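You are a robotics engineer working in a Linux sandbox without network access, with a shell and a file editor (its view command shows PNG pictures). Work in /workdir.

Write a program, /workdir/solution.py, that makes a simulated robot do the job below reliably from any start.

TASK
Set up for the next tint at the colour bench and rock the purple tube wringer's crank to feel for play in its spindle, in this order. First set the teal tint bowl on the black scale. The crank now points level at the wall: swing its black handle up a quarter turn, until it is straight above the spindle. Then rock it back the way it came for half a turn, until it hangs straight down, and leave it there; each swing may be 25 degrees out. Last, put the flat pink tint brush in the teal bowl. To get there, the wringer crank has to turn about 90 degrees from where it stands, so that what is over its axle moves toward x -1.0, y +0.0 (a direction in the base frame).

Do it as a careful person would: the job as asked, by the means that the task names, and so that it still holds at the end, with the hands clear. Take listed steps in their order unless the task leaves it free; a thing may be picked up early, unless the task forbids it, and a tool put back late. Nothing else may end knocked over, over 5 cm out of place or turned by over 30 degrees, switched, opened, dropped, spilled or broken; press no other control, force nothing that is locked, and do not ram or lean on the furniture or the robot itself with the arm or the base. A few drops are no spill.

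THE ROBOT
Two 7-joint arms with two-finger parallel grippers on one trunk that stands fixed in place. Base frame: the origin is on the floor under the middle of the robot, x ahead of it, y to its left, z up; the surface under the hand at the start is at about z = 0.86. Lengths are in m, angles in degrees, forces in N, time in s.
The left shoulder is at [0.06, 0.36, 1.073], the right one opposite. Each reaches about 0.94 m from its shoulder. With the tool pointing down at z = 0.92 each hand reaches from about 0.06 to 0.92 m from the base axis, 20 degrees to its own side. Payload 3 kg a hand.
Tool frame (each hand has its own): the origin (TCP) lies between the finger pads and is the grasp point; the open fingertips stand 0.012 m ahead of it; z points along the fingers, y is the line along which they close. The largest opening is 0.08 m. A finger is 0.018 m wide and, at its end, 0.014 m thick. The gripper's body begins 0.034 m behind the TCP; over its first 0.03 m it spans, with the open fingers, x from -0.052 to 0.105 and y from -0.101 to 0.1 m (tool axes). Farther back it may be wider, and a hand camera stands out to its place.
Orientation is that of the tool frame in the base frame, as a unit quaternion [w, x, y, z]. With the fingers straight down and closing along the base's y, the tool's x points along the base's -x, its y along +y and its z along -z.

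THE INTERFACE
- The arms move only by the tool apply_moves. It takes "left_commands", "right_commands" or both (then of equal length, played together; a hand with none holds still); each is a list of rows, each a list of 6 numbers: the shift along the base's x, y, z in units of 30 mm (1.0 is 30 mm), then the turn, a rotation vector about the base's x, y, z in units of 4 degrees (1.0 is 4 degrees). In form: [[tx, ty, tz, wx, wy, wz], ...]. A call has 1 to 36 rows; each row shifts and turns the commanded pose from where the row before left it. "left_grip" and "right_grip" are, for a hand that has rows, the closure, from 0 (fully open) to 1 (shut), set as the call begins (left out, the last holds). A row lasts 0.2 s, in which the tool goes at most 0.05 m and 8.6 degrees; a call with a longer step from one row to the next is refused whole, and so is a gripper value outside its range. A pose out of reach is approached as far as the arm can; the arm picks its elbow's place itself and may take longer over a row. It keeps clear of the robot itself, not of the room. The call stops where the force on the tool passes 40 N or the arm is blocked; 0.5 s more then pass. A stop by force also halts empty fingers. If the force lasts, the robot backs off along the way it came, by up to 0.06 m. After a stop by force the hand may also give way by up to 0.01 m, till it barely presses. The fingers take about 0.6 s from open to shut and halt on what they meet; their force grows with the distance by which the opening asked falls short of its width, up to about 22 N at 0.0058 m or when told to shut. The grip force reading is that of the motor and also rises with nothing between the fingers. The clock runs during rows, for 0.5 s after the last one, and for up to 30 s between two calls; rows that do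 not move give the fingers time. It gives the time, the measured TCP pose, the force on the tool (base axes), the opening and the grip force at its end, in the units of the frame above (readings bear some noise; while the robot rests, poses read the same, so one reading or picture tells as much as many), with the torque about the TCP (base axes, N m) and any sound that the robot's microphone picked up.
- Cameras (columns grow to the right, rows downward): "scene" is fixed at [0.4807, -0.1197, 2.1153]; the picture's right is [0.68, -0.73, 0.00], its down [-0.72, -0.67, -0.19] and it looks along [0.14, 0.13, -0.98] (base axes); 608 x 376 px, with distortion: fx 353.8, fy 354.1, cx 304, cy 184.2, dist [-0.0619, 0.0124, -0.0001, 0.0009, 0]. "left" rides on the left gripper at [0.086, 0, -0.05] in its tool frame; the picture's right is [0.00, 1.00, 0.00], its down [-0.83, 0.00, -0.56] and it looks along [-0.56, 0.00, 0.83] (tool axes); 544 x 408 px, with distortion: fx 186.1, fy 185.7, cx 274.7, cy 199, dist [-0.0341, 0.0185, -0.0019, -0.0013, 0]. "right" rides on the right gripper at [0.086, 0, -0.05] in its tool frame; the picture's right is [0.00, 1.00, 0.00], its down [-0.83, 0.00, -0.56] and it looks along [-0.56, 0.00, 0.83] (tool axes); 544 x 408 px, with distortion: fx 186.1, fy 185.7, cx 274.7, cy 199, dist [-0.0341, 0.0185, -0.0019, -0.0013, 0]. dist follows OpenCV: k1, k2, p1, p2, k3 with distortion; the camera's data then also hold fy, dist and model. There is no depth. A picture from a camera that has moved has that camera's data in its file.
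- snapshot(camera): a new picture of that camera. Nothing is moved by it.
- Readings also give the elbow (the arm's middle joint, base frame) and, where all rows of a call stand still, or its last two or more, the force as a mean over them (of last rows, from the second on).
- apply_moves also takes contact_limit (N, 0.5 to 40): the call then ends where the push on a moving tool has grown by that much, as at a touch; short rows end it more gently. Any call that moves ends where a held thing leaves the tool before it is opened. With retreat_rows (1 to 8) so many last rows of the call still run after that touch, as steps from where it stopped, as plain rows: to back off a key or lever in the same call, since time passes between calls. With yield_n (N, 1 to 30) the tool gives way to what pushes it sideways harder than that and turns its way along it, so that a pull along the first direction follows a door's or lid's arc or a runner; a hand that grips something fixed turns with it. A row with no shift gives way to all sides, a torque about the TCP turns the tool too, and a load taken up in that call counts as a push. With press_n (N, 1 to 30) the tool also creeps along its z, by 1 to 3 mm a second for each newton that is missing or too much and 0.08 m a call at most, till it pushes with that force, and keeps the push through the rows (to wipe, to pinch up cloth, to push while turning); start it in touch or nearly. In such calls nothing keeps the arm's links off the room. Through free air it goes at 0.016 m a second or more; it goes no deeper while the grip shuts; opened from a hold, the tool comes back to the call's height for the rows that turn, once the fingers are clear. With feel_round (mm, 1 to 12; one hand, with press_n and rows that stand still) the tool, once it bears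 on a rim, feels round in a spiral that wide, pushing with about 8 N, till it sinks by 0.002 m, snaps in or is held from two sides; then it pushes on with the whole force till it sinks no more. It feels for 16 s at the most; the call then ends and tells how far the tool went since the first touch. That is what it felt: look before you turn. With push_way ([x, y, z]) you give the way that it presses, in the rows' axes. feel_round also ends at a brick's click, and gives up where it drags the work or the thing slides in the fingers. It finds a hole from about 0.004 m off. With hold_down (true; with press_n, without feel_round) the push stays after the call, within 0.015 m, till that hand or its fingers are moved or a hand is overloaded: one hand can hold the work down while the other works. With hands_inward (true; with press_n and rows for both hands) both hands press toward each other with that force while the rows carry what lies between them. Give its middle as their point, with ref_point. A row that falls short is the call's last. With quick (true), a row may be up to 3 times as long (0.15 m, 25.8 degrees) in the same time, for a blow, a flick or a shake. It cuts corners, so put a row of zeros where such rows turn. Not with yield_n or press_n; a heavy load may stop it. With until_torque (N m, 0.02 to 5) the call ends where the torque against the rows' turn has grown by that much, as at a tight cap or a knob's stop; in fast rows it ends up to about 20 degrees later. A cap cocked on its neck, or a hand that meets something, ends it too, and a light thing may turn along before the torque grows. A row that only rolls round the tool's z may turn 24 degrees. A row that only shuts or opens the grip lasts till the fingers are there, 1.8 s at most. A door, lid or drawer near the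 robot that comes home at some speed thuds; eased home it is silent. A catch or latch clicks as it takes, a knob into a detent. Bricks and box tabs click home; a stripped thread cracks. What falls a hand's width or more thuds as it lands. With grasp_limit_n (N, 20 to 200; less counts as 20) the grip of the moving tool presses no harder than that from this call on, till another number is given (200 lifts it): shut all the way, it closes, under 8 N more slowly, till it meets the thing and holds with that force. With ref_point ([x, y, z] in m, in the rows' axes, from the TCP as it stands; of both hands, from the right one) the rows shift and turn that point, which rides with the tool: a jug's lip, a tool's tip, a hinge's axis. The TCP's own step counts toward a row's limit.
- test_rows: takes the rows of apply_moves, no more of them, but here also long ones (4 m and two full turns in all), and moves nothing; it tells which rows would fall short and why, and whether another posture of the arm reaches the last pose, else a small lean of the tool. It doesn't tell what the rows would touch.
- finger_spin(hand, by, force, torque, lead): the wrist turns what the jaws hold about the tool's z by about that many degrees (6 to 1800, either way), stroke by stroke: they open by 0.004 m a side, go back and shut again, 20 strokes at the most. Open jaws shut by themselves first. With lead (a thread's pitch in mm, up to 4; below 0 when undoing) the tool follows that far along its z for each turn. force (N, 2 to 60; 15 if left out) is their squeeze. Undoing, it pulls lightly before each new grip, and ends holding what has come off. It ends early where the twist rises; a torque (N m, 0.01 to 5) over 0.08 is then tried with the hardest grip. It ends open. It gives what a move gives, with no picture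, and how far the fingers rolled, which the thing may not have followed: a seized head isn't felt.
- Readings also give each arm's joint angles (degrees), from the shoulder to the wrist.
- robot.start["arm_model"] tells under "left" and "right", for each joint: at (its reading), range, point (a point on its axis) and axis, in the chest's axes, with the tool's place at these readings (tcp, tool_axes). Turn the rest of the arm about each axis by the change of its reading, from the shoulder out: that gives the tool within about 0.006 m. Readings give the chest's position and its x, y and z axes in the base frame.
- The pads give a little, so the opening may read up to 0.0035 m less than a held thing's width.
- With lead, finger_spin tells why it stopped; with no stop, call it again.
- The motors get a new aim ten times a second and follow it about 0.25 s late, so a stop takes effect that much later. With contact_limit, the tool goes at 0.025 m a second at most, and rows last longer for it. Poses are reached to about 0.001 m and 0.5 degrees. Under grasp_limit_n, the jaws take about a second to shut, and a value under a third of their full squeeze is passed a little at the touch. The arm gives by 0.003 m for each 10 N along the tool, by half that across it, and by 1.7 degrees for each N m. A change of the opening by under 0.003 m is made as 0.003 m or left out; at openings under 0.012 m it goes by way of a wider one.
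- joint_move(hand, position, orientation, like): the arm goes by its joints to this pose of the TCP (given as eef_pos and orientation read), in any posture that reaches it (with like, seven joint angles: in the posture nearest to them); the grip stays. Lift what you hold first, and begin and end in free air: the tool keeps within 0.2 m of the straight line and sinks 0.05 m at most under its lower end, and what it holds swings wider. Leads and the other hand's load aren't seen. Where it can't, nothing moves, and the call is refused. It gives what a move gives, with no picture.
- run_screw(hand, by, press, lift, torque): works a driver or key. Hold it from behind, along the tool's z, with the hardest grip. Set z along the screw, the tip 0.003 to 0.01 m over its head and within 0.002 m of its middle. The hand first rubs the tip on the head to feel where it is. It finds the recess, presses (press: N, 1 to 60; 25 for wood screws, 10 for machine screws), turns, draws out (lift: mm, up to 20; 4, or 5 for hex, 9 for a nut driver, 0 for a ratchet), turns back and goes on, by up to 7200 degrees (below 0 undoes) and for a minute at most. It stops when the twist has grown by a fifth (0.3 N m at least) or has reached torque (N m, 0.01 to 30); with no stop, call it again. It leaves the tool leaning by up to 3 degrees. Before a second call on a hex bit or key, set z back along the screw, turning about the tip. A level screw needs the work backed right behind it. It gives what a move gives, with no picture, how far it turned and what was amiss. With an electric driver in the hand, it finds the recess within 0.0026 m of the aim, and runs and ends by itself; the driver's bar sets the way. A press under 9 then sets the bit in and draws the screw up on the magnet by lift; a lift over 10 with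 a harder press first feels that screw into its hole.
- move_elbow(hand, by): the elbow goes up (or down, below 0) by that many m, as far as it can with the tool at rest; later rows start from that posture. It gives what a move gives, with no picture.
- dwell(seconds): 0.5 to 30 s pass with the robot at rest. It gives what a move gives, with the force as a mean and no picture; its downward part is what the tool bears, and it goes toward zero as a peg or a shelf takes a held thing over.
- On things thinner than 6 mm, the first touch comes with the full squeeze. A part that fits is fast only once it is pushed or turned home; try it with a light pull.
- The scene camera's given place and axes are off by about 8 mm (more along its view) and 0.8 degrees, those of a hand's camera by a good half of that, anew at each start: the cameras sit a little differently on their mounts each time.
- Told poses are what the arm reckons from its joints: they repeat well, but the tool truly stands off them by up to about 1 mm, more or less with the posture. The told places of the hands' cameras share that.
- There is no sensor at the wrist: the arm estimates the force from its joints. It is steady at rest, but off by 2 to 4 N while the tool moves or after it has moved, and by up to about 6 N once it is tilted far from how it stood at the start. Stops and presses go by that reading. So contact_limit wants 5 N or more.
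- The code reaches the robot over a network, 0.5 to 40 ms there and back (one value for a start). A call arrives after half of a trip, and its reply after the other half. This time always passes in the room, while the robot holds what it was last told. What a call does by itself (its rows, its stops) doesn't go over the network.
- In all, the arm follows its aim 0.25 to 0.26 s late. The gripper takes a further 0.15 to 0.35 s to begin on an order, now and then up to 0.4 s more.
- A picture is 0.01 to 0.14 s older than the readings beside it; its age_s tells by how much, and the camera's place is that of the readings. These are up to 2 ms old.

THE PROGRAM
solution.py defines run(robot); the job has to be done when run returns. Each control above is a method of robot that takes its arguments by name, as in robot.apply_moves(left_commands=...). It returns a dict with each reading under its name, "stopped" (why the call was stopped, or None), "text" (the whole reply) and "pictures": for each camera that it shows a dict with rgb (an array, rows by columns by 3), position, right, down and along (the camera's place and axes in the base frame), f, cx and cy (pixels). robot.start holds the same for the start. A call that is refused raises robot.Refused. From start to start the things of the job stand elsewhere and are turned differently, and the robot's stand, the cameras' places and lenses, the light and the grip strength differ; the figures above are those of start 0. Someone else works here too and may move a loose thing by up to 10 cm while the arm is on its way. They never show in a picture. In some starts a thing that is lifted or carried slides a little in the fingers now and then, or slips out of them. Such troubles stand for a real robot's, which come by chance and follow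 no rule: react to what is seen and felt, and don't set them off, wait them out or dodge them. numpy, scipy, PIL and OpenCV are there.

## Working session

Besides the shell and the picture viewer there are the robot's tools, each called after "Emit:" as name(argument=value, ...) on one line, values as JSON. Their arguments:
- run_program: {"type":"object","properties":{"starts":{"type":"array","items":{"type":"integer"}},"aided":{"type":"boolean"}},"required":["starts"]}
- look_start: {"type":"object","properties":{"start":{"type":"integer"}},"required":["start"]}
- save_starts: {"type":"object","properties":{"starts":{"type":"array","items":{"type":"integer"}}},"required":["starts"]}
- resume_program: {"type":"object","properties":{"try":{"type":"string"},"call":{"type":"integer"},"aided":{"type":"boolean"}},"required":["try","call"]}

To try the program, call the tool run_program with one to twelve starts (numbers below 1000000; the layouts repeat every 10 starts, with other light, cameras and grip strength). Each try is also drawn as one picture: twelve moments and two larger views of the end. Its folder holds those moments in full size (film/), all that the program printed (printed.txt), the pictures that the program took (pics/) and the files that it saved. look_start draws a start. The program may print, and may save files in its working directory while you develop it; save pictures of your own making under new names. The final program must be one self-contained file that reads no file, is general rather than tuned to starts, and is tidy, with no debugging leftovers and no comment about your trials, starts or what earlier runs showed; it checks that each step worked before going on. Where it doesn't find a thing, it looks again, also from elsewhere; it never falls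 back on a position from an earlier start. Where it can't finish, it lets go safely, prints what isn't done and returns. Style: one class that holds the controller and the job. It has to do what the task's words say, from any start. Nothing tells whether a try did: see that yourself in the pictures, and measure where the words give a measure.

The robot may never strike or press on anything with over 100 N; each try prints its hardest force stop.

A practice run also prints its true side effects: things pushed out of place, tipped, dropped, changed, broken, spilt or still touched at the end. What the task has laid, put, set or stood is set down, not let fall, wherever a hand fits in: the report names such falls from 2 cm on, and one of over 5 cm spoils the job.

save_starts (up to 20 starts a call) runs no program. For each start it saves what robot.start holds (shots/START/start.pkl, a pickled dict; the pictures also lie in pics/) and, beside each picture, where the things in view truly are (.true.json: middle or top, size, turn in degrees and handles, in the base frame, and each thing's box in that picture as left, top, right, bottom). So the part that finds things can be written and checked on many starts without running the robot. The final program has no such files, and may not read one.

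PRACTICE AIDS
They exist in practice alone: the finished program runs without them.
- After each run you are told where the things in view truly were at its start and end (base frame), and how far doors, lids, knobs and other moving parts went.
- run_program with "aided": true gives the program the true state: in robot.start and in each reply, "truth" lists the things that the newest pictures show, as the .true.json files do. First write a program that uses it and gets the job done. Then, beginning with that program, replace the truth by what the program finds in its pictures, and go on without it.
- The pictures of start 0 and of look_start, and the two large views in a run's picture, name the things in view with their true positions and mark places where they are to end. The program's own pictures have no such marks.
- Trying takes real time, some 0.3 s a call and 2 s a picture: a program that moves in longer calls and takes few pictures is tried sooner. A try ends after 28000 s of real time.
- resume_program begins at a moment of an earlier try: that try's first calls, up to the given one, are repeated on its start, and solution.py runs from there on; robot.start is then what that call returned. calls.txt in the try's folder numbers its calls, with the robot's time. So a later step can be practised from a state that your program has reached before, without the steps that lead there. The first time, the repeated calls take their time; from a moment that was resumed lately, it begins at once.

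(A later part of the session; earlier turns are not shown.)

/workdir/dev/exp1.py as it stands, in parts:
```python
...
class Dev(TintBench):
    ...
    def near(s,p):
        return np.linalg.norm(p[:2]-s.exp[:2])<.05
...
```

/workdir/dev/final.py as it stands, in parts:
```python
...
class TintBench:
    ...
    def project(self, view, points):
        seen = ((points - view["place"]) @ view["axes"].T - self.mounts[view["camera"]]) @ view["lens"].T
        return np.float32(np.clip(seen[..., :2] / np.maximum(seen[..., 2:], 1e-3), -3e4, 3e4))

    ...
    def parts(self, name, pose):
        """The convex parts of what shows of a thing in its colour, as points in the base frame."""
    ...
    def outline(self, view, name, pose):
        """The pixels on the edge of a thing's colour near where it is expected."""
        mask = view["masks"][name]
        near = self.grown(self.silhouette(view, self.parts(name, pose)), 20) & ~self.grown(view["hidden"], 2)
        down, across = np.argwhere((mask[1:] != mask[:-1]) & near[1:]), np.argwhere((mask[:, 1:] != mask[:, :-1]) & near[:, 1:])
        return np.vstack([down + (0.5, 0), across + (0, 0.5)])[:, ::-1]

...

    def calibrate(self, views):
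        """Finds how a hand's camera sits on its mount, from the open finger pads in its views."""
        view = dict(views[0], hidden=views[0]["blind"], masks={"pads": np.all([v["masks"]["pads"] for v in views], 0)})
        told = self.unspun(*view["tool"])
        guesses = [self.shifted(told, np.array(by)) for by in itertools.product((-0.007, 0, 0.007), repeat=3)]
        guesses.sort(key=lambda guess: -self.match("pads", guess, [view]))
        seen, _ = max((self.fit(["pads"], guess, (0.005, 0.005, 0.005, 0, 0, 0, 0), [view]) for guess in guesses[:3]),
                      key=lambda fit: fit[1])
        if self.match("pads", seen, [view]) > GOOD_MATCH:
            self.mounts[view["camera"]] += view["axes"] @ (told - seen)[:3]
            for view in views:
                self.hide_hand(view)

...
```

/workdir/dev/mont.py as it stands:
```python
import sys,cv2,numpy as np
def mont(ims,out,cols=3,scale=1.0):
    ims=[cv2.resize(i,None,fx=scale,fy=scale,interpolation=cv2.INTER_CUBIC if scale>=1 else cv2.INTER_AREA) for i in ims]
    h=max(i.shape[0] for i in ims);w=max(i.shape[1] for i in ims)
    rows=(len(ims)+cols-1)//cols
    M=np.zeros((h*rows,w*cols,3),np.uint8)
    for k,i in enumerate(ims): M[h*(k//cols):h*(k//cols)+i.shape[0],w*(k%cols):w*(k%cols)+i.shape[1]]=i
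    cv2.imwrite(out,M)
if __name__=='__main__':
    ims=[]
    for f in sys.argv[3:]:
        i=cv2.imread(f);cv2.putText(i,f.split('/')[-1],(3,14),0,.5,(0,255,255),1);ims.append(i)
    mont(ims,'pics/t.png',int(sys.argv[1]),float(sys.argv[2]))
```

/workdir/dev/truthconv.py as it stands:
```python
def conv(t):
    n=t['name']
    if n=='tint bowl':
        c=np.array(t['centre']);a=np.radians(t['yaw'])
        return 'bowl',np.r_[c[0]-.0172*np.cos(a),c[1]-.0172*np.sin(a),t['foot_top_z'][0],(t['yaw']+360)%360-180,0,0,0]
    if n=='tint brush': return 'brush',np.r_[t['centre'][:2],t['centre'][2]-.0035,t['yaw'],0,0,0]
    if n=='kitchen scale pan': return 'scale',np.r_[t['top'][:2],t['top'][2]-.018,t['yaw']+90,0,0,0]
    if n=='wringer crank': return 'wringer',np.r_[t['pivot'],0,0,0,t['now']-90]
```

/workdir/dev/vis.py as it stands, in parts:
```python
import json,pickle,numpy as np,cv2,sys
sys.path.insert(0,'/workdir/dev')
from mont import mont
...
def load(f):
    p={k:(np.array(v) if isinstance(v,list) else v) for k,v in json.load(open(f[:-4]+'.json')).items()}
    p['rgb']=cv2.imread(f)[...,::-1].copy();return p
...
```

Emit:
run_program(starts=[0,1], aided=true)

```text
start 0: the program ran to its end; ended at 293 s after 232 calls; force stops 0; side effects: none; picture: runs/007_start0/film.png
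truly, at the start (base frame, m): tint bowl middle [0.495, -0.262, 0.888], turned -37.0 degrees; kitchen scale pan top [0.778, 0.115, 0.878], turned -90.0 degrees; wringer crank middle [0.838, 0.1, 1.108], turned to 90.0 degrees (shut 0.0, open 360.0); tint brush middle [0.529, 0.052, 0.863], turned -8.0 degrees
truly, at the end (base frame, m): tint bowl middle [0.779, 0.118, 0.906], turned -164.0 degrees; kitchen scale pan top [0.778, 0.115, 0.878], turned -90.0 degrees; wringer crank middle [0.806, 0.1, 1.07], turned to 10.9 degrees (shut 0.0, open 360.0); tint brush middle [0.745, 0.102, 0.935], turned 23.0 degrees; sponge middle [0.46, 0.6, 0.876]; colour cream tube middle [0.546, 0.45, 0.869], turned -90.0 degrees; colour cream tube middle [0.546, 0.395, 0.869], turned -90.0 degrees; colour cream tube middle [0.546, 0.34, 0.869], turned -90.0 degrees; tint bowl middle [0.582, 0.58, 0.888], turned 180.0 degrees; tube cap middle [0.61, 0.45, 0.874], turned -90.0 degrees; tube cap middle [0.61, 0.395, 0.874], turned -90.0 degrees; tube cap middle [0.61, 0.34, 0.874], turned -90.0 degrees
truly, parts that move: wringer crank turns from 0 (shut) to 360 (open) degrees: 90 at the start, 10.9 to 180.3 on the way, 10.9 at the end; 30 vol developer pump slides from 0 (shut) to 13 (open) mm: -0 at the start, -0 to -0 on the way, -0 at the end; foil feed button slides from 0 (shut) to 3 (open) mm: -0 at the start, -0 to -0 on the way, -0 at the end; 20 vol developer pump slides from 0 (shut) to 13 (open) mm: -0 at the start, -0 to -0 on the way, -0 at the end; foil dispenser lid turns from 0 (shut) to 100 (open) degrees: -0 at the start, -0 to -0 on the way, -0 at the end; far left top colour drawer slides from 0 (shut) to 352 (open) mm: 0.3 at the start, 0.3 to 0.3 on the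 way, 0.3 at the end; kitchen scale tare button slides from 0 (shut) to 2 (open) mm: -0 at the start, -0 to -0 on the way, -0 at the end; mixer switch turns from -12 (shut) to 12 (open) degrees: -12 at the start, -12 to -12 on the way, -12 at the end
The bowl lies elsewhere now
The bowl has slid in the fingers
Done: set the teal bowl on the scale
Done: rock the wringer's crank
The brush has slid in the fingers
Done: put the pink brush in the bowl

start 1: the program ran to its end; ended at 130 s after 86 calls; force stops 0; side effects: none; picture: runs/007_start1/film.png
truly, at the start (base frame, m): tint bowl middle [0.45, -0.22, 0.888], turned 122.0 degrees; kitchen scale pan top [0.728, 0.142, 0.878], turned -90.0 degrees; wringer crank middle [0.788, 0.15, 1.108], turned to 90.0 degrees (shut 0.0, open 360.0); tint brush middle [0.465, 0.112, 0.863], turned 0.0 degrees
truly, at the end (base frame, m): tint bowl middle [0.714, 0.151, 0.906], turned -165.0 degrees; kitchen scale pan top [0.728, 0.142, 0.878], turned -90.0 degrees; wringer crank middle [0.757, 0.15, 1.07], turned to 12.1 degrees (shut 0.0, open 360.0); tint brush middle [0.679, 0.138, 0.935], turned 19.0 degrees; colour cream tube middle [0.496, 0.445, 0.869], turned -90.0 degrees; colour cream tube middle [0.496, 0.5, 0.869], turned -90.0 degrees; colour cream tube middle [0.496, 0.39, 0.869], turned -90.0 degrees; tube cap middle [0.56, 0.445, 0.874], turned -90.0 degrees; tube cap middle [0.56, 0.5, 0.874], turned -90.0 degrees; sponge middle [0.41, 0.65, 0.876]; tube cap middle [0.56, 0.39, 0.874], turned -90.0 degrees; tint bowl middle [0.532, 0.63, 0.888], turned 180.0 degrees
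truly, parts that move: wringer crank turns from 0 (shut) to 360 (open) degrees: 90 at the start, 12.1 to 177.4 on the way, 12.1 at the end; kitchen scale tare button slides from 0 (shut) to 2 (open) mm: -0 at the start, -0 to -0 on the way, -0 at the end; far left top colour drawer slides from 0 (shut) to 352 (open) mm: 0.3 at the start, 0.3 to 0.3 on the way, 0.3 at the end; 20 vol developer pump slides from 0 (shut) to 13 (open) mm: -0 at the start, -0 to -0 on the way, -0 at the end; 30 vol developer pump slides from 0 (shut) to 13 (open) mm: -0 at the start, -0 to -0 on the way, -0 at the end; mixer switch turns from -12 (shut) to 12 (open) degrees: -12 at the start, -12 to -12 on the way, -12 at the end; mixer head turns from 0 (shut) to 65 (open) degrees: -0 at the start, -0 to -0 on the way, -0 at the end
The bowl has slid in the fingers
Done: set the teal bowl on the scale
Done: rock the wringer's crank
The brush has slid in the fingers
Done: put the pink brush in the bowl
```

```bash
cd /workdir; cut -c1-190 runs/007_start1/log.txt; grep -v '   move\|   width' runs/007_start0/log.txt | cut -c1-170
```

```text
   3.1    move l [380, 460, 1240, -40, 20, 0, 0] e [-0.1 -0.9 -0.8] F [3.9, -0.3, -1.3] w 0.0799 q [22, -57, -30, 138, -13, 79, -39] 
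   6.1    move r [380, -460, 1240, 40, 20, 0, 0] e [-0.3 -0.2  0.2] F [-0.5, -0.8, 0.7] w 0.0799 q [22, -57, -30, 138, -13, 79, -39] 
   6.1 mount [-0.9  3.7 -9. ]
   6.1 mount [-3.6 -0.2 -0.6]
   6.1 locate wringer ['s0', 'r1', 'l2', 'l3', 'r4', 's5'] True 0.95 err [-10.7   0.1   0.   -5.1   0.    0.    0. ] tilt None now 90.0
   6.1 locate scale ['s0', 'r1', 'l2', 'l3', 'r4', 's5'] True 0.87 err [4.6 0.7 0.  1.  0.  0.  0. ] tilt None now None
   6.1 locate bowl ['s0', 'r1', 'l2', 'l3', 'r4', 's5'] True 1.0 err [-2.1  2.3  0.   1.1  0.   0.   0. ] tilt 0 now None
   6.1 locate brush ['s0', 'r1', 'l2', 'l3', 'r4', 's5'] True 1.0 err [-3.2  5.   0.5  0.   0.   0.   0. ] tilt 0 now None
   6.1 locate scale ['l6', 'r7', 's8'] True 0.84 err [4.6 0.7 0.  1.  0.  0.  0. ] tilt None now None
   6.1 locate bowl ['l6', 'r7', 's8'] True 1.0 err [-2.1  2.3  0.   1.1  0.   0.   0. ] tilt 0 now None
   6.1 plan 0.45 min 0.45 ('left', [-0.085, 0.052, 24.0, 0.0], 'hd', np.float64(-57.0), np.float64(16.0))
  11.3    width 0.052 0.0522 0.1 [2.8, -0.1, -1.1]
  16.1    move l [411, -161, 1032, -57, 24, 0, 0] e [-0.4  0.   1.1] F [1.9, -1.3, -0.4] w 0.0522 q [48, 7, 8, 124, -2, 24, 0] 
  16.1 locate bowl ['l9'] True 1.0 err [ 2.5  0.1 -6.7  0.5 -0.2 -0.2  0. ] tilt 0 now None
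  18.1    move l [416, -163, 946, -57, 24, 0, 0] e [ 0.2 -0.2 -0.1] F [1.3, -1.6, -1.4] w 0.0522 q [48, 17, 7, 126, -3, 14, 0] 
  18.1 locate bowl ['l10'] True 0.99 err [0.7 2.1 0.  0.3 0.  0.  0. ] tilt 0 now None
  19.4    move l [414, -161, 952, -58, 24, 0, 0] e [-0.6 -0.   0.2] F [0.6, -1.6, -3.4] w 0.0522 q [48, 15, 8, 126, -3, 14, 0] 
  19.4 locate bowl ['l11'] True 1.0 err [ 1.5  1.5 -3.1  1.9 -2.5  0.4  0. ] tilt 0 now None
  20.7    move l [414, -165, 953, -56, 22, 0, 0] e [0.7 0.1 0.4] F [0.4, -1.3, -2.2] w 0.0522 q [50, 16, 6, 124, -5, 18, 4] 
  20.7 locate bowl ['l12'] True 1.0 err [ 3.8 -1.4 -6.1 -0.2  0.   0.3  0. ] tilt 0 now None
  21.9    move l [418, -164, 946, -58, 24, 0, 0] e [ 0.  -0.1 -0.4] F [1.4, -1.9, -2.3] w 0.0522 q [48, 17, 7, 125, -4, 14, 0] 
  21.9 locate bowl ['l13'] True 1.0 err [ 2.1  0.6 -3.7 -0.3 -2.   0.3  0. ] tilt 0 now None
  23.2    move l [417, -163, 951, -58, 22, 0, 0] e [-0.7  0.2  0. ] F [1.5, -1.6, -2.8] w 0.0522 q [48, 16, 8, 124, -3, 18, 0] 
  23.2 locate bowl ['l14'] True 1.0 err [ 2.1  0.6 -3.7 -0.3 -2.   0.3  0. ] tilt 0 now None
  25.9    move l [417, -163, 911, -58, 22, 0, 0] e [0.6 0.1 0.2] F [1.4, -1.6, -0.3] w 0.0522 q [48, 21, 7, 125, -5, 13, 0] 
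  27.2    width 0 0.0296 24.7 [1.4, -1.4, -0.4]
  29.0    move l [417, -163, 943, -58, 22, 0, 0] e [-0.4  0.1 -0.4] F [2.7, 0.6, -3.1] w 0.0296 q [48, 17, 8, 125, -4, 16, 0] 
  29.0 plan 0.21 min 0.21 ('left', [-0.085, 0.052, 24.0, 0.0], 'hd', np.float64(-58.0), np.float64(16.0))
  33.4    move l [466, 131, 944, 16, 24, 0, 0] e [ 0.  -0.6 -0.2] F [3.5, 1.1, -1.7] w 0.0296 q [46, -6, -16, 150, -47, 26, 87] 
  33.4 hold bowl 15 [-82.8  55.2  31.2   0. ] SLID err [-3.6  0.1  5.8 -0.  -7.2  0.   0. ] tilt 7 now None
  33.4 locate scale ['r16', 's17'] True 0.79 err [4.6 0.7 0.  1.  0.  0.  0. ] tilt None now None
  38.1    move l [653, 135, 947, 16, 31, 0, 0] e [-0.1 -0.1  0. ] F [1.8, 0.6, -0.5] w 0.0296 q [40, 18, -20, 123, -41, 20, 75] 
  38.1 hold bowl 18 [-82.8  55.2  31.2   0. ]  err [ 0.8  2.2 -3.   1.   0.   0.   0. ] tilt 0 now None
  40.1    move l [653, 135, 932, 16, 31, 0, 0] e [-0.4  0.1 -0.3] F [1.4, 1.0, 0.0] w 0.0296 q [40, 20, -20, 123, -42, 18, 77] 
  41.3    width 0.052 0.0514 0.0 [1.5, 1.0, 0.6]
  42.8    move l [633, 129, 966, 16, 31, 0, 0] e [0.4 0.  0. ] F [2.8, 2.3, -0.2] w 0.0514 q [42, 13, -20, 126, -42, 22, 76] 
  47.0    move l [380, 460, 1240, -40, 20, 0, 0] e [-0.6 -0.4 -0.2] F [1.7, 0.1, -0.9] w 0.0514 q [38, -67, -37, 137, -25, 84, -26] 
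  48.1    width 0.08 0.0795 0.1 [1.7, 0.1, -0.9]
  48.1 locate scale ['l19', 'r20', 's21'] True 0.61 err [4.6 0.7 0.  1.  0.  0.  0. ] tilt None now None
  48.1 locate bowl ['l19', 'r20', 's21'] True 1.0 err [-9.3  4.9  0.  -0.5  0.   0.   0. ] tilt 0 now None
  48.1 plan 1.81 min 1.81 ('left', [90.0, 0.45, 45.0, -90.0], 'hd', np.float64(-5.0), np.float64(-5.0))
  50.5    width 0.046 0.0455 0.0 [1.6, 0.1, -0.9]
  56.5    move l [667, 38, 1108, -5, 90, 45, -90] e [ 0.3 -1.  -0.3] F [3.5, 2.3, 1.5] w 0.0455 q [37, 26, 9, 101, -96, 89, 36] 
  56.5 crank [22] True [np.float64(0.87), np.float64(0.94)] 1 err [ 6.2  9.7 -2.8 -1.9  0.   0.   0.7] tilt None now 90.0
  58.8    move l [758, 105, 1106, -2, 90, 45, -90] e [-0.2  0.5  0.6] F [4.6, 4.0, 2.0] w 0.0455 q [31, 32, 5, 92, -99, 81, 34] 
  58.8 crank [22, 23] True [np.float64(0.87), np.float64(0.91)] -2 err [ 3.3  5.  -0.6  1.5  0.   0.  -1.7] tilt None now 90.0
  62.4    move l [801, 144, 1106, 2, 89, 45, -90] e [-0.1 -0.8 -0.5] F [4.3, 4.9, 1.9] w 0.0455 q [28, 37, 3, 84, -98, 79, 30] 
  63.5    width 0 0.0178 25.1 [4.3, 4.9, 1.9]
  69.3    move l [752, 143, 1155, 2, 131, 45, -90] e [2.3 0.5 1.7] F [13.5, 6.3, 2.5] w 0.0178 q [37, 39, -4, 88, -112, 104, 68] 
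  79.9    move l [757, 143, 1060, 2, 51, 45, -90] e [2.3 0.2 0.3] F [12.4, 5.5, 1.5] w 0.0178 q [23, 32, 9, 87, -74, 75, -4] 
  81.5    width 0.046 0.0459 0.1 [6.0, 5.2, 2.5]
  83.0    move l [726, 100, 1086, 2, 53, 45, -90] e [-3.1 -1.  -0.6] F [4.5, 3.9, 4.0] w 0.0459 q [27, 30, 11, 87, -72, 81, -3] 
  83.0 crank [24] True [np.float64(0.76), np.float64(1.0)] -80 err [ 3.8  6.  -2.  -0.1  0.   0.  -2.5] tilt None now 12.1
  85.2    move l [675, 38, 1121, 0, 54, 45, -90] e [-0.  -0.3  0.2] F [4.8, 3.4, 2.0] w 0.0459 q [32, 28, 13, 86, -71, 87, -3] 
  85.2 crank [24, 25] True [np.float64(0.78), np.float64(1.0)] -80 err [ 3.5  6.4 -1.8 -0.6  0.   0.  -2.4] tilt None now 12.1
  87.0    move l [650, 38, 1151, 0, 54, 45, -90] e [0.6 0.4 0.1] F [4.3, 2.6, 1.5] w 0.0459 q [33, 23, 14, 89, -69, 89, -4] 
  91.6    move l [380, 460, 1240, -40, 20, 0, 0] e [-0.1 -0.9 -0.3] F [3.4, -0.2, 0.4] w 0.0459 q [25, -59, -32, 138, -15, 80, -36] 
  92.7    width 0.08 0.0799 0.1 [3.3, -0.3, 0.4]
  92.7 locate scale ['l26', 'r27', 's28'] True 0.65 err [4.6 0.7 0.  1.  0.  0.  0. ] tilt None now None
  92.7 locate bowl ['l26', 'r27', 's28'] True 1.0 err [-9.3  4.9  0.  -0.5  0.   0.   0. ] tilt 0 now None
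  92.7 locate brush ['l26', 'r27', 's28'] True 1.0 err [-3.2  5.   0.5  0.   0.   0.   0. ] tilt 0 now None
  92.7 plan 0.68 min 0.68 ('right', [-0.055, 0.015, 18.0, 0.0], 'hd', np.float64(0.0), np.float64(1.0))
  97.1    width 0.036 0.0363 0.1 [-0.9, -0.4, 0.5]
 101.6    move r [407, 117, 995, 0, 18, 0, 0] e [ 0.4  1.  -0.5] F [-2.5, -0.7, 1.5] w 0.0363 q [19, 11, 38, 122, -32, 44, 79] 
 101.6 locate brush ['r29'] True 1.0 err [2.1 1.3 0.5 0.6 0.  0.  0. ] tilt 0 now None
 103.7    move r [412, 113, 915, 1, 18, 0, 0] e [-0.1 -0.1  0.9] F [-0.9, 1.1, 1.5] w 0.0363 q [22, 19, 33, 124, -44, 37, 87] 
 103.7 locate brush ['r30'] True 0.98 err [2.1 1.3 0.5 0.6 0.  0.  0. ] tilt 0 now None
 106.4    move r [412, 113, 875, 1, 18, 0, 0] e [-0.  -0.2 -1.2] F [-1.8, 0.1, 0.5] w 0.0363 q [25, 24, 30, 123, -50, 34, 93] 
 107.6    width 0 0.0111 24.1 [-1.9, 0.1, 0.6]
 109.3    move r [412, 113, 907, 1, 18, 0, 0] e [0.2 0.4 0.4] F [-1.7, 0.6, -0.2] w 0.0111 q [24, 20, 32, 123, -45, 37, 88] 
 109.3 plan 0.19 min 0.19 ('right', [-0.055, 0.015, 18.0, 0.0], 'hd', np.float64(1.0), np.float64(21.0))
 114.0    move r [488, 71, 965, 21, 18, 0, 0] e [-0.4 -0.   0.2] F [-2.0, 0.4, -0.5] w 0.0111 q [12, 14, 34, 124, -31, 30, 48] 
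 114.0 hold brush 31 [-62.   20.7  18.1   0. ] SLID err [ 9.   4.  -4.  -0.  -0.1  0.   0. ] tilt 2 now None
 114.0 locate bowl ['l32', 's33', 'r31'] True 0.99 err [-11.3   8.2   0.   -1.5   0.    0.    0. ] tilt 0 now None
 118.3    move r [614, 123, 985, 21, -5, 0, 0] e [ 0.1  0.6 -0.7] F [-2.2, -0.6, 0.6] w 0.0111 q [20, 47, 33, 67, -22, 77, 30] 
 118.3 hold brush 34 [-62.   20.7  18.1   0. ]  err [  4.8   1.7  -5.9  -0.  -23.    0.    0. ] tilt 25 now None
 120.2    move r [619, 125, 976, 21, -5, 0, 0] e [0.5 0.3 1. ] F [-0.9, -0.8, 1.0] w 0.0111 q [20, 49, 33, 65, -23, 77, 29] 
 121.3    width 0.036 0.0363 0.0 [-1.6, -0.5, 0.6]
 122.8    move r [596, 116, 1006, 21, -5, 0, 0] e [-0.   0.4  0.6] F [-1.6, -0.4, 0.5] w 0.0363 q [18, 42, 34, 72, -21, 78, 31] 
 128.0    move r [380, -460, 1240, 40, 20, 0, 0] e [-1.3 -0.2  0.4] F [-1.9, -0.5, 1.0] w 0.0363 q [-11, -48, -11, 138, 9, 78, -60] 
 129.3    width 0.08 0.0799 0.1 [-1.8, -0.5, 1.1]
 129.3 locate scale ['l35', 'r36', 's37'] True 0.69 err [4.6 0.7 0.  1.  0.  0.  0. ] tilt None now None
 129.3 locate bowl ['l35', 'r36', 's37'] True 0.97 err [-10.4   8.4   0.   -0.5   0.    0.    0. ] tilt 0 now None
 129.3 locate brush ['l35', 'r36', 's37'] True 0.95 err [-12.5   3.4  -0.2   0.3 -29.6   0.    0. ] tilt 29 now None
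   6.5 mount [ 3.4 -1.6  6.9]
   6.5 mount [1.7 2.4 2.5]
   6.5 locate wringer ['s0', 'r1', 'l2', 'l3', 'r4', 's5'] True 0.95 err [-0.2  1.   0.   2.4  0.   0.   0. ] tilt None now 90.0
   6.5 locate scale ['s0', 'r1', 'l2', 'l3', 'r4', 's5'] True 0.88 err [14.8 -2.4  0.   1.9  0.   0.   0. ] tilt None now None
   6.5 locate bowl ['s0', 'r1', 'l2', 'l3', 'r4', 's5'] True 1.0 err [ 1.3  2.2  0.  -0.2  0.   0.   0. ] tilt 0 now None
   6.5 locate brush ['s0', 'r1', 'l2', 'l3', 'r4', 's5'] True 0.99 err [ 4.   0.2  0.5 -1.4  0.   0.   0. ] tilt 0 now None
   6.5 locate scale ['l6', 'r7', 's8'] True 0.87 err [14.8 -2.4  0.   1.9  0.   0.   0. ] tilt None now None
   6.5 locate bowl ['l6', 'r7', 's8'] True 1.0 err [ 1.3  2.2  0.  -0.2  0.   0.   0. ] tilt 0 now None
   6.5 plan 0.5 min 0.5 ('right', [-0.085, 0.052, 24.0, 0.0], 'hd', np.float64(143.0), np.float64(17.0))
  16.0 locate bowl ['r9'] True 1.0 err [-1.5 -1.3  0.   0.4  0.   0.   0. ] tilt 0 now None
  18.0 locate bowl ['r10'] True 0.99 err [-2.5 -2.8  0.   0.6  0.   0.   0. ] tilt 0 now None
  19.9 plan 0.44 min 0.44 ('right', [-0.085, 0.052, 24.0, 0.0], 'hd', np.float64(145.0), np.float64(2.0))
  22.2 locate bowl ['r11'] True 1.0 err [-2.5 -2.8  0.   0.6  0.   0.   0. ] tilt 0 now None
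  24.2 locate bowl ['r12'] True 0.99 err [-3.9 -0.1  0.  -7.3  0.   0.   0. ] tilt 0 now None
  25.6 locate bowl ['r13'] True 0.98 err [-3.9  0.1  0.   0.6  0.   0.   0. ] tilt 0 now None
  27.1 locate bowl ['r14'] True 0.99 err [-4.2  0.2  0.  -6.2  0.   0.   0. ] tilt 0 now None
  28.5 locate bowl ['r15'] True 0.98 err [-4.1  0.4  0.   0.8  0.   0.   0. ] tilt 0 now None
  29.9 locate bowl ['r16'] True 0.98 err [-4.5  0.3  0.  -6.4  0.   0.   0. ] tilt 0 now None
  31.4 locate bowl ['r17'] True 0.98 err [-4.  -0.1  0.   0.7  0.   0.   0. ] tilt 0 now None
  32.8 locate bowl ['r18'] True 0.98 err [-3.6  0.   0.  -6.8  0.   0.   0. ] tilt 0 now None
  41.4 locate scale ['l19', 'r20', 's21'] True 0.87 err [14.8 -2.4  0.   1.9  0.   0.   0. ] tilt None now None
  41.4 locate bowl ['l19', 'r20', 's21'] True 1.0 err [-0.2  2.8  0.   0.1  0.   0.   0. ] tilt 0 now None
  41.4 plan 0.52 min 0.52 ('right', [-0.085, 0.052, 24.0, 0.0], 'hd', np.float64(144.0), np.float64(2.0))
  48.8 locate bowl ['r22'] True 1.0 err [-1.9 -1.   0.   0.5  0.   0.   0. ] tilt 0 now None
  50.8 locate bowl ['r23'] True 0.99 err [-4.4  0.2  0.  -6.2  0.   0.   0. ] tilt 0 now None
  52.2 locate bowl ['r24'] True 0.94 err [-4.2  0.3  0.  -9.6  0.   0.   0. ] tilt 0 now None
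  53.5 locate bowl ['r25'] True 1.0 err [-3.2 -0.5  0.   0.2  0.   0.   0. ] tilt 0 now None
  55.1 locate bowl ['r26'] True 0.99 err [-4.2 -0.   0.  -6.2  0.   0.   0. ] tilt 0 now None
  56.5 locate bowl ['r27'] True 0.98 err [-4.2 -0.1  0.   0.8  0.   0.   0. ] tilt 0 now None
  58.0 locate bowl ['r28'] True 0.98 err [-4.1  0.2  0.  -6.9  0.   0.   0. ] tilt 0 now None
  59.4 locate bowl ['r29'] True 0.99 err [-4.   0.4  0.   0.7  0.   0.   0. ] tilt 0 now None
  60.8 locate bowl ['r30'] True 0.99 err [-4.3  0.4  0.  -4.8  0.   0.   0. ] tilt 0 now None
  62.3 locate bowl ['r31'] True 0.99 err [-4.1 -0.   0.   1.1  0.   0.   0. ] tilt 0 now None
  70.7 locate scale ['l32', 'r33', 's34'] True 0.87 err [14.8 -2.4  0.   1.9  0.   0.   0. ] tilt None now None
  70.7 locate bowl ['l32', 'r33', 's34'] True 1.0 err [-4.1 -0.   0.   1.1  0.   0.   0. ] tilt 0 now None
  70.7 plan 0.43 min 0.43 ('right', [-0.085, 0.052, 24.0, 0.0], 'hd', np.float64(145.0), np.float64(17.0))
  78.1 locate bowl ['r35'] True 1.0 err [-4.1 -0.   0.   1.1  0.   0.   0. ] tilt 0 now None
  80.1 locate bowl ['r36'] True 0.99 err [-4.1  0.1  0.  -3.4  0.   0.   0. ] tilt 0 now None
  81.4 locate bowl ['r37'] True 0.98 err [-4.5  0.5  0.   1.3  0.   0.   0. ] tilt 0 now None
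  82.8 locate bowl ['r38'] True 0.98 err [-4.3 -0.   0.  -6.3  0.   0.   0. ] tilt 0 now None
  84.2 locate bowl ['r39'] True 0.94 err [-4.3 -0.   0.  -6.3  0.   0.   0. ] tilt 0 now None
  97.3 locate scale ['l40', 'r41', 's42'] True 0.87 err [14.8 -2.4  0.   1.9  0.   0.   0. ] tilt None now None
  97.3 locate bowl ['l40', 'r41', 's42'] True 1.0 err [-0.1  1.7  0.   0.8  0.   0.   0. ] tilt 0 now None
  97.3 plan 0.46 min 0.46 ('right', [-0.085, 0.052, 24.0, 0.0], 'hd', np.float64(170.0), np.float64(17.0))
 105.5 locate bowl ['r43'] True 1.0 err [-2.3 -0.9  0.   0.8  0.   0.   0. ] tilt 0 now None
 107.5 locate bowl ['r44'] True 0.99 err [-3.7 -0.6  0.  -3.6  0.   0.   0. ] tilt 0 now None
 108.8 locate bowl ['r45'] True 0.98 err [-3.7 -0.8  0.   1.2  0.   0.   0. ] tilt 0 now None
 110.2 locate bowl ['r46'] True 0.99 err [-3.9 -0.5  0.  -4.5  0.   0.   0. ] tilt 0 now None
 111.7 locate bowl ['r47'] True 0.98 err [-3.7 -0.5  0.   1.   0.   0.   0. ] tilt 0 now None
 113.1 locate bowl ['r48'] True 0.99 err [-3.7 -0.7  0.  -5.7  0.   0.   0. ] tilt 0 now None
 114.5 locate bowl ['r49'] True 0.98 err [-3.5 -0.7  0.   0.8  0.   0.   0. ] tilt 0 now None
 116.0 locate bowl ['r50'] True 0.99 err [-3.4 -0.7  0.  -4.6  0.   0.   0. ] tilt 0 now None
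 117.4 locate bowl ['r51'] True 0.98 err [-3.7 -0.7  0.   1.1  0.   0.   0. ] tilt 0 now None
 118.8 locate bowl ['r52'] True 0.99 err [-3.6 -0.8  0.  -3.3  0.   0.   0. ] tilt 0 now None
 128.2 locate scale ['l53', 'r54', 's55'] True 0.87 err [14.8 -2.4  0.   1.9  0.   0.   0. ] tilt None now None
 128.2 locate bowl ['l53', 'r54', 's55'] True 1.0 err [-0.   2.   0.   0.6  0.   0.   0. ] tilt 0 now None
 128.2 plan 0.45 min 0.45 ('right', [-0.085, 0.052, 24.0, 0.0], 'hd', np.float64(170.0), np.float64(17.0))
 136.2 locate bowl ['r56'] True 1.0 err [-1.8 -0.9  0.   1.   0.   0.   0. ] tilt 0 now None
 138.2 locate bowl ['r57'] True 0.99 err [-4.1 -0.5  0.  -4.7  0.   0.   0. ] tilt 0 now None
 139.7 locate bowl ['r58'] True 0.94 err [-3.1 -0.9  0.  -7.3  0.   0.   0. ] tilt 0 now None
 140.9 locate bowl ['r59'] True 0.99 err [-3.4 -0.6  0.   0.5  0.   0.   0. ] tilt 0 now None
 142.3 locate bowl ['r60'] True 0.99 err [-3.9 -0.5  0.  -4.7  0.   0.   0. ] tilt 0 now None
 143.7 locate bowl ['r61'] True 0.98 err [-3.4 -0.7  0.   0.9  0.   0.   0. ] tilt 0 now None
 145.2 locate bowl ['r62'] True 0.99 err [-3.9 -0.5  0.  -4.4  0.   0.   0. ] tilt 0 now None
 146.6 locate bowl ['r63'] True 0.95 err [-3.2 -0.9  0.  -6.6  0.   0.   0. ] tilt 0 now None
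 159.6 locate scale ['l64', 'r65', 's66'] True 0.87 err [14.8 -2.4  0.   1.9  0.   0.   0. ] tilt None now None
 159.6 locate bowl ['l64', 'r65', 's66'] True 1.0 err [0.4 1.3 0.  0.6 0.  0.  0. ] tilt 0 now None
 159.6 plan 0.88 min 0.88 ('right', [-0.085, 0.052, 24.0, 0.0], 'hd', np.float64(193.0), np.float64(17.0))
 168.8 locate bowl ['r67'] True 1.0 err [-0.4 -1.3  0.   0.3  0.   0.   0. ] tilt 0 now None
 170.9 locate bowl ['r68'] True 0.99 err [-2.8 -1.6  0.  -4.3  0.   0.   0. ] tilt 0 now None
 172.1 locate bowl ['r69'] True 0.99 err [-6.9 -1.8 -2.8  1.9  1.4 -0.5  0. ] tilt 0 now None
 173.5 locate bowl ['r70'] True 0.99 err [-2.7 -1.3  0.  -2.9  0.   0.   0. ] tilt 0 now None
 175.2 locate bowl ['r71'] True 0.99 err [-2.5 -1.4  0.   0.8  0.   0.   0. ] tilt 0 now None
 176.5 locate bowl ['r72'] True 0.99 err [-3.1 -1.7  0.  -4.5  0.   0.   0. ] tilt 0 now None
 177.9 locate bowl ['r73'] True 0.98 err [-2.7 -1.6  0.   0.7  0.   0.   0. ] tilt 0 now None
 179.3 locate bowl ['r74'] True 0.99 err [-2.6 -1.4  0.  -3.7  0.   0.   0. ] tilt 0 now None
 180.6 locate bowl ['r75'] True 0.98 err [-3.  -1.3  0.   0.9  0.   0.   0. ] tilt 0 now None
 182.0 locate bowl ['r76'] True 1.0 err [-3.  -1.3  0.   0.9  0.   0.   0. ] tilt 0 now None
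 188.0 plan 0.62 min 0.62 ('right', [-0.085, 0.052, 24.0, 0.0], 'hd', np.float64(193.0), np.float64(17.0))
 197.4 hold bowl 77 [-85.  52.  24.   0.]  err [3.  3.7 1.  0.9 0.  0.  0. ] tilt 1 now None
 197.4 locate scale ['l78', 's79'] True 0.81 err [14.8 -2.4  0.   1.9  0.   0.   0. ] tilt None now None
 201.8 hold bowl 80 [-78.9  50.4  23.6   0. ] SLID err [-3.6  2.2  3.1  0.9  0.4  0.   0. ] tilt 1 now None
 213.2 locate scale ['l81', 'r82', 's83'] True 0.63 err [14.8 -2.4  0.   1.9  0.   0.   0. ] tilt None now None
 213.2 locate bowl ['l81', 'r82', 's83'] True 1.0 err [-3.1  1.9 -1.   0.9  0.   0.   0. ] tilt 0 now None
 213.2 plan 1.76 min 1.76 ('left', [90.0, 0.45, 45.0, -90.0], 'hd', np.float64(2.0), np.float64(2.0))
 222.2 crank [84] True [np.float64(0.91), np.float64(0.93)] -1 err [ 4.6  4.9  0.   1.5  0.   0.  -0.8] tilt None now 90.0
 224.3 crank [84, 85] True [np.float64(0.91), np.float64(0.93)] -2 err [ 2.1  1.8  1.8  1.7  0.   0.  -2.2] tilt None now 90.0
 249.2 crank [86] True [np.float64(0.76), np.float64(0.99)] -81 err [ 3.   2.9 -1.5 -0.1  0.   0.  -2.1] tilt None now 10.9
 251.3 crank [86, 87] True [np.float64(0.78), np.float64(1.0)] -81 err [ 3.1  3.3 -2.  -0.3  0.   0.  -1.7] tilt None now 10.9
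 258.9 locate scale ['l88', 'r89', 's90'] True 0.69 err [14.8 -2.4  0.   1.9  0.   0.   0. ] tilt None now None
 258.9 locate bowl ['l88', 'r89', 's90'] True 1.0 err [-3.1  1.9 -1.   0.9  0.   0.   0. ] tilt 0 now None
 258.9 locate brush ['l88', 'r89', 's90'] True 0.99 err [ 4.   0.2  0.5 -1.4  0.   0.   0. ] tilt 0 now None
 258.9 plan 0.9 min 0.9 ('left', [-0.07, 0.015, 18.0, 0.0], 'hd', np.float64(-9.0), np.float64(22.0))
 266.9 locate brush ['l91'] True 1.0 err [ 2.7 -1.5  0.5 -0.1  0.   0.   0. ] tilt 0 now None
 268.9 locate brush ['l92'] True 0.98 err [ 2.7 -1.5  0.5 -0.1  0.   0.   0. ] tilt 0 now None
 274.4 plan 0.36 min 0.36 ('left', [-0.07, 0.015, 18.0, 0.0], 'hd', np.float64(-8.0), np.float64(22.0))
 277.8 hold brush 93 [-76.7  20.4  16.8   0. ] SLID err [ 9.5  3.3 -2.9 -0.1  1.2  0.   0. ] tilt 0 now None
 277.8 locate bowl ['r94', 's95', 'l93'] True 0.96 err [ 1.7  6.1  0.  12.2  0.   0.   0. ] tilt 0 now None
 282.0 hold brush 96 [-76.7  20.4  16.8   0. ]  err [  6.1   2.7  -6.9  -0.1 -23.    0.    0. ] tilt 24 now None
 292.6 locate scale ['l97', 'r98', 's99'] True 0.74 err [14.8 -2.4  0.   1.9  0.   0.   0. ] tilt None now None
 292.6 locate bowl ['l97', 'r98', 's99'] True 0.99 err [-2.1  4.8  0.   1.3  0.   0.   0. ] tilt 0 now None
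 292.6 locate brush ['l97', 'r98', 's99'] True 0.84 err [ 10.   -6.2  -6.6   2.5 -27.7   0.    0. ] tilt 29 now None
```

View /workdir/runs/007_start1/film.png

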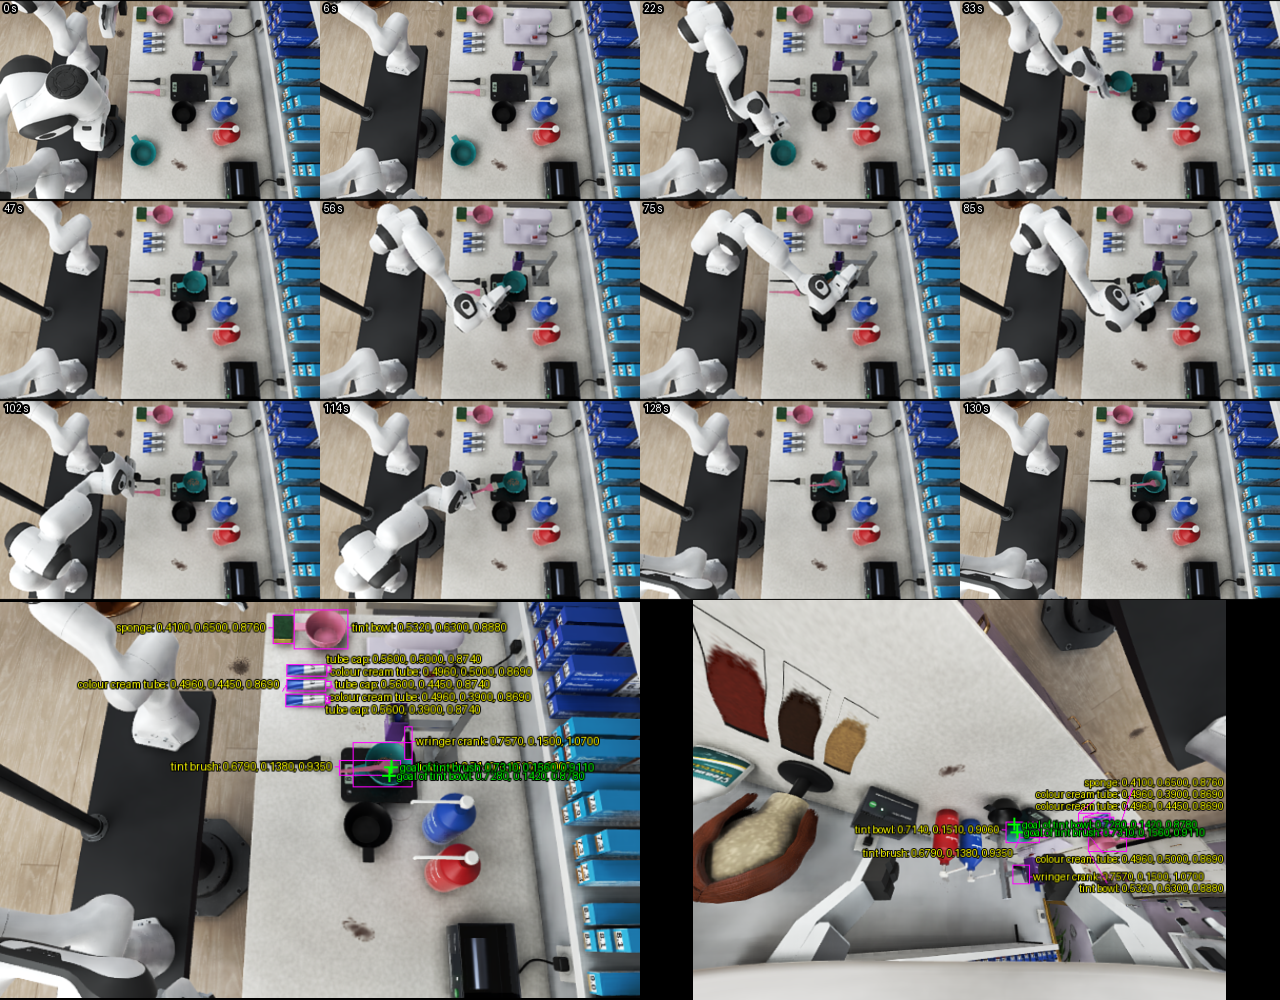

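```bash
cd /workdir; cat > dev/rep.py <<'E'
import sys,time,pickle,copy,numpy as np
sys.path.insert(0,'/workdir/dev')
from mont import mont
exec(open('/workdir/dev/final.py').read());exec(open('/workdir/dev/truthconv.py').read())
np.set_printoptions(precision=1,suppress=True,linewidth=200)
class R: Refused=KeyError
class Run:
    def __init__(s,d):
        s.d=d;s.D=pickle.load(open(f'/workdir/runs/{d}/log.pkl','rb'));r=R();r.start=s.D['start'];s.b=TintBench(r);s.b.clutter=s.D['clutter'];s.cache={}
        s.b.mounts=copy.deepcopy(s.D['log'][-1]['mounts']);s.b.things=copy.deepcopy(s.D['log'][-1]['things'])
    def view(s,i):
        if i not in s.cache:
            if len(s.cache)>40:s.cache.clear()
            p=s.D['pics'][i];s.b.state=p['state'];v=s.b.view(p['camera'],p['picture']);v['truth']=p['truth'];v['id']=i;s.cache[i]=v
        return s.cache[i]
    def recal(s):
        for e in s.D['log']:
            if e['kind']=='calibrate':
                c=s.D['pics'][e['views'][0]]['camera'];s.b.mounts[c]=np.zeros(3);s.cache={};s.b.calibrate([s.view(i) for i in e['views']])
        s.cache={}
    def true(s,i,name,near=None):
        C=[(conv(t)[1],t) for t in s.D['pics'][i]['truth'] if conv(t) and conv(t)[0]==name]
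        if not C:return None,None
        if near is None:
            e=[e for e in s.D['log'] if name in e['things'] and max(e['views'])>=i] or s.D['log'][-1:];near=e[0]['things'][name]
        return min(C,key=lambda c:np.linalg.norm(c[0][:2]-near[:2]))
    def draw(s,i,items,S=2,c=None,half=(160,120),pts=True):
        p=s.D['pics'][i]['picture'];v=s.view(i);b=s.b
        im=cv2.undistort(p['rgb'],v['lens'],np.array(p['dist']))[...,::-1]
        if c is None:c=b.project(v,np.vstack(b.parts(*items[0][:2]))).mean(0)
        x0,y0=np.clip(np.int32(c)-half,0,np.array(im.shape[1::-1])-2*np.array(half))
        im=cv2.resize((255*(im[y0:y0+2*half[1],x0:x0+2*half[0]]/255.)**.7).astype(np.uint8),None,fx=S,fy=S,interpolation=cv2.INTER_CUBIC)
        for name,pose,*col in items:
            if pts:
                for q in b.outline(v,name,pose):im[tuple(np.clip(np.int32((q-[x0,y0]+.5)*S)[::-1],0,np.array(im.shape[:2])-1))]=(0,0,255)
            for part in b.parts(name,pose):cv2.polylines(im,[np.int32(((cv2.convexHull(b.project(v,part))-[x0,y0]+.5)*S-.5)*4)],True,col[0] if col else (0,255,0),1,cv2.LINE_AA,2)
        cv2.putText(im,f'{s.d} {i}',(3,14),0,.5,(0,255,255));return im
E
cat > dev/a.py <<'E'
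exec(open('dev/rep.py').read())
r=Run('007_start0');q=Run('007_start1')
ims=[r.draw(i,[('bowl',r.true(i,'bowl')[0])]) for i in(11,12,77)]+[q.draw(i,[('bowl',q.true(i,'bowl')[0])]) for i in(9,12)]
ims+=[r.draw(i,[('brush',r.true(i,'brush')[0])]) for i in(92,)]
ims+=[r.draw(i,[(n,r.true(i,'wringer')[0]) for n in('wringer','handle')]) for i in(84,85,86)]
mont(ims,'pics/t.png',3,1)
E
python3 dev/a.py; awk '$1>82 && $1<97' runs/007_start0/log.txt | cut -c1-200
```

```text
  82.8    move r [621, -299, 952, 145, 24, 0, 0] e [-0.3 -0.  -0.8] F [-1.9, -3.0, 0.1] w 0.052 q [128, -39, -117, 106, -18, 74, -127] 
  82.8 locate bowl ['r38'] True 0.98 err [-4.3 -0.   0.  -6.3  0.   0.   0. ] tilt 0 now None
  84.2    move r [614, -308, 952, 138, 24, 0, 0] e [ 0.  -0.1  0.2] F [-0.5, -1.5, -0.3] w 0.052 q [124, -37, -116, 109, -16, 71, -123] 
  84.2 locate bowl ['r39'] True 0.94 err [-4.3 -0.   0.  -6.3  0.   0.   0. ] tilt 0 now None
  86.9    move r [614, -308, 912, 138, 24, 0, 0] e [ 0.   0.2 -0.3] F [-0.4, -0.5, 1.0] w 0.052 q [126, -40, -120, 111, -18, 66, -122] 
  88.4    width 0 0.0 14.9 [-0.2, -0.5, 1.0]
  89.7    width 0.052 0.0517 0.0 [-0.3, -0.6, 1.0]
  91.3    move r [626, -319, 949, 138, 24, 0, 0] e [ 0.1 -0.1  0.5] F [0.1, -0.2, -0.7] w 0.0517 q [126, -38, -119, 106, -16, 72, -124] 
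  96.2    move r [380, -460, 1240, 40, 20, 0, 0] e [-0.6  0.3  0.2] F [0.7, -0.3, -1.6] w 0.0517 q [14, -54, -26, 138, -7, 78, -44] 
```

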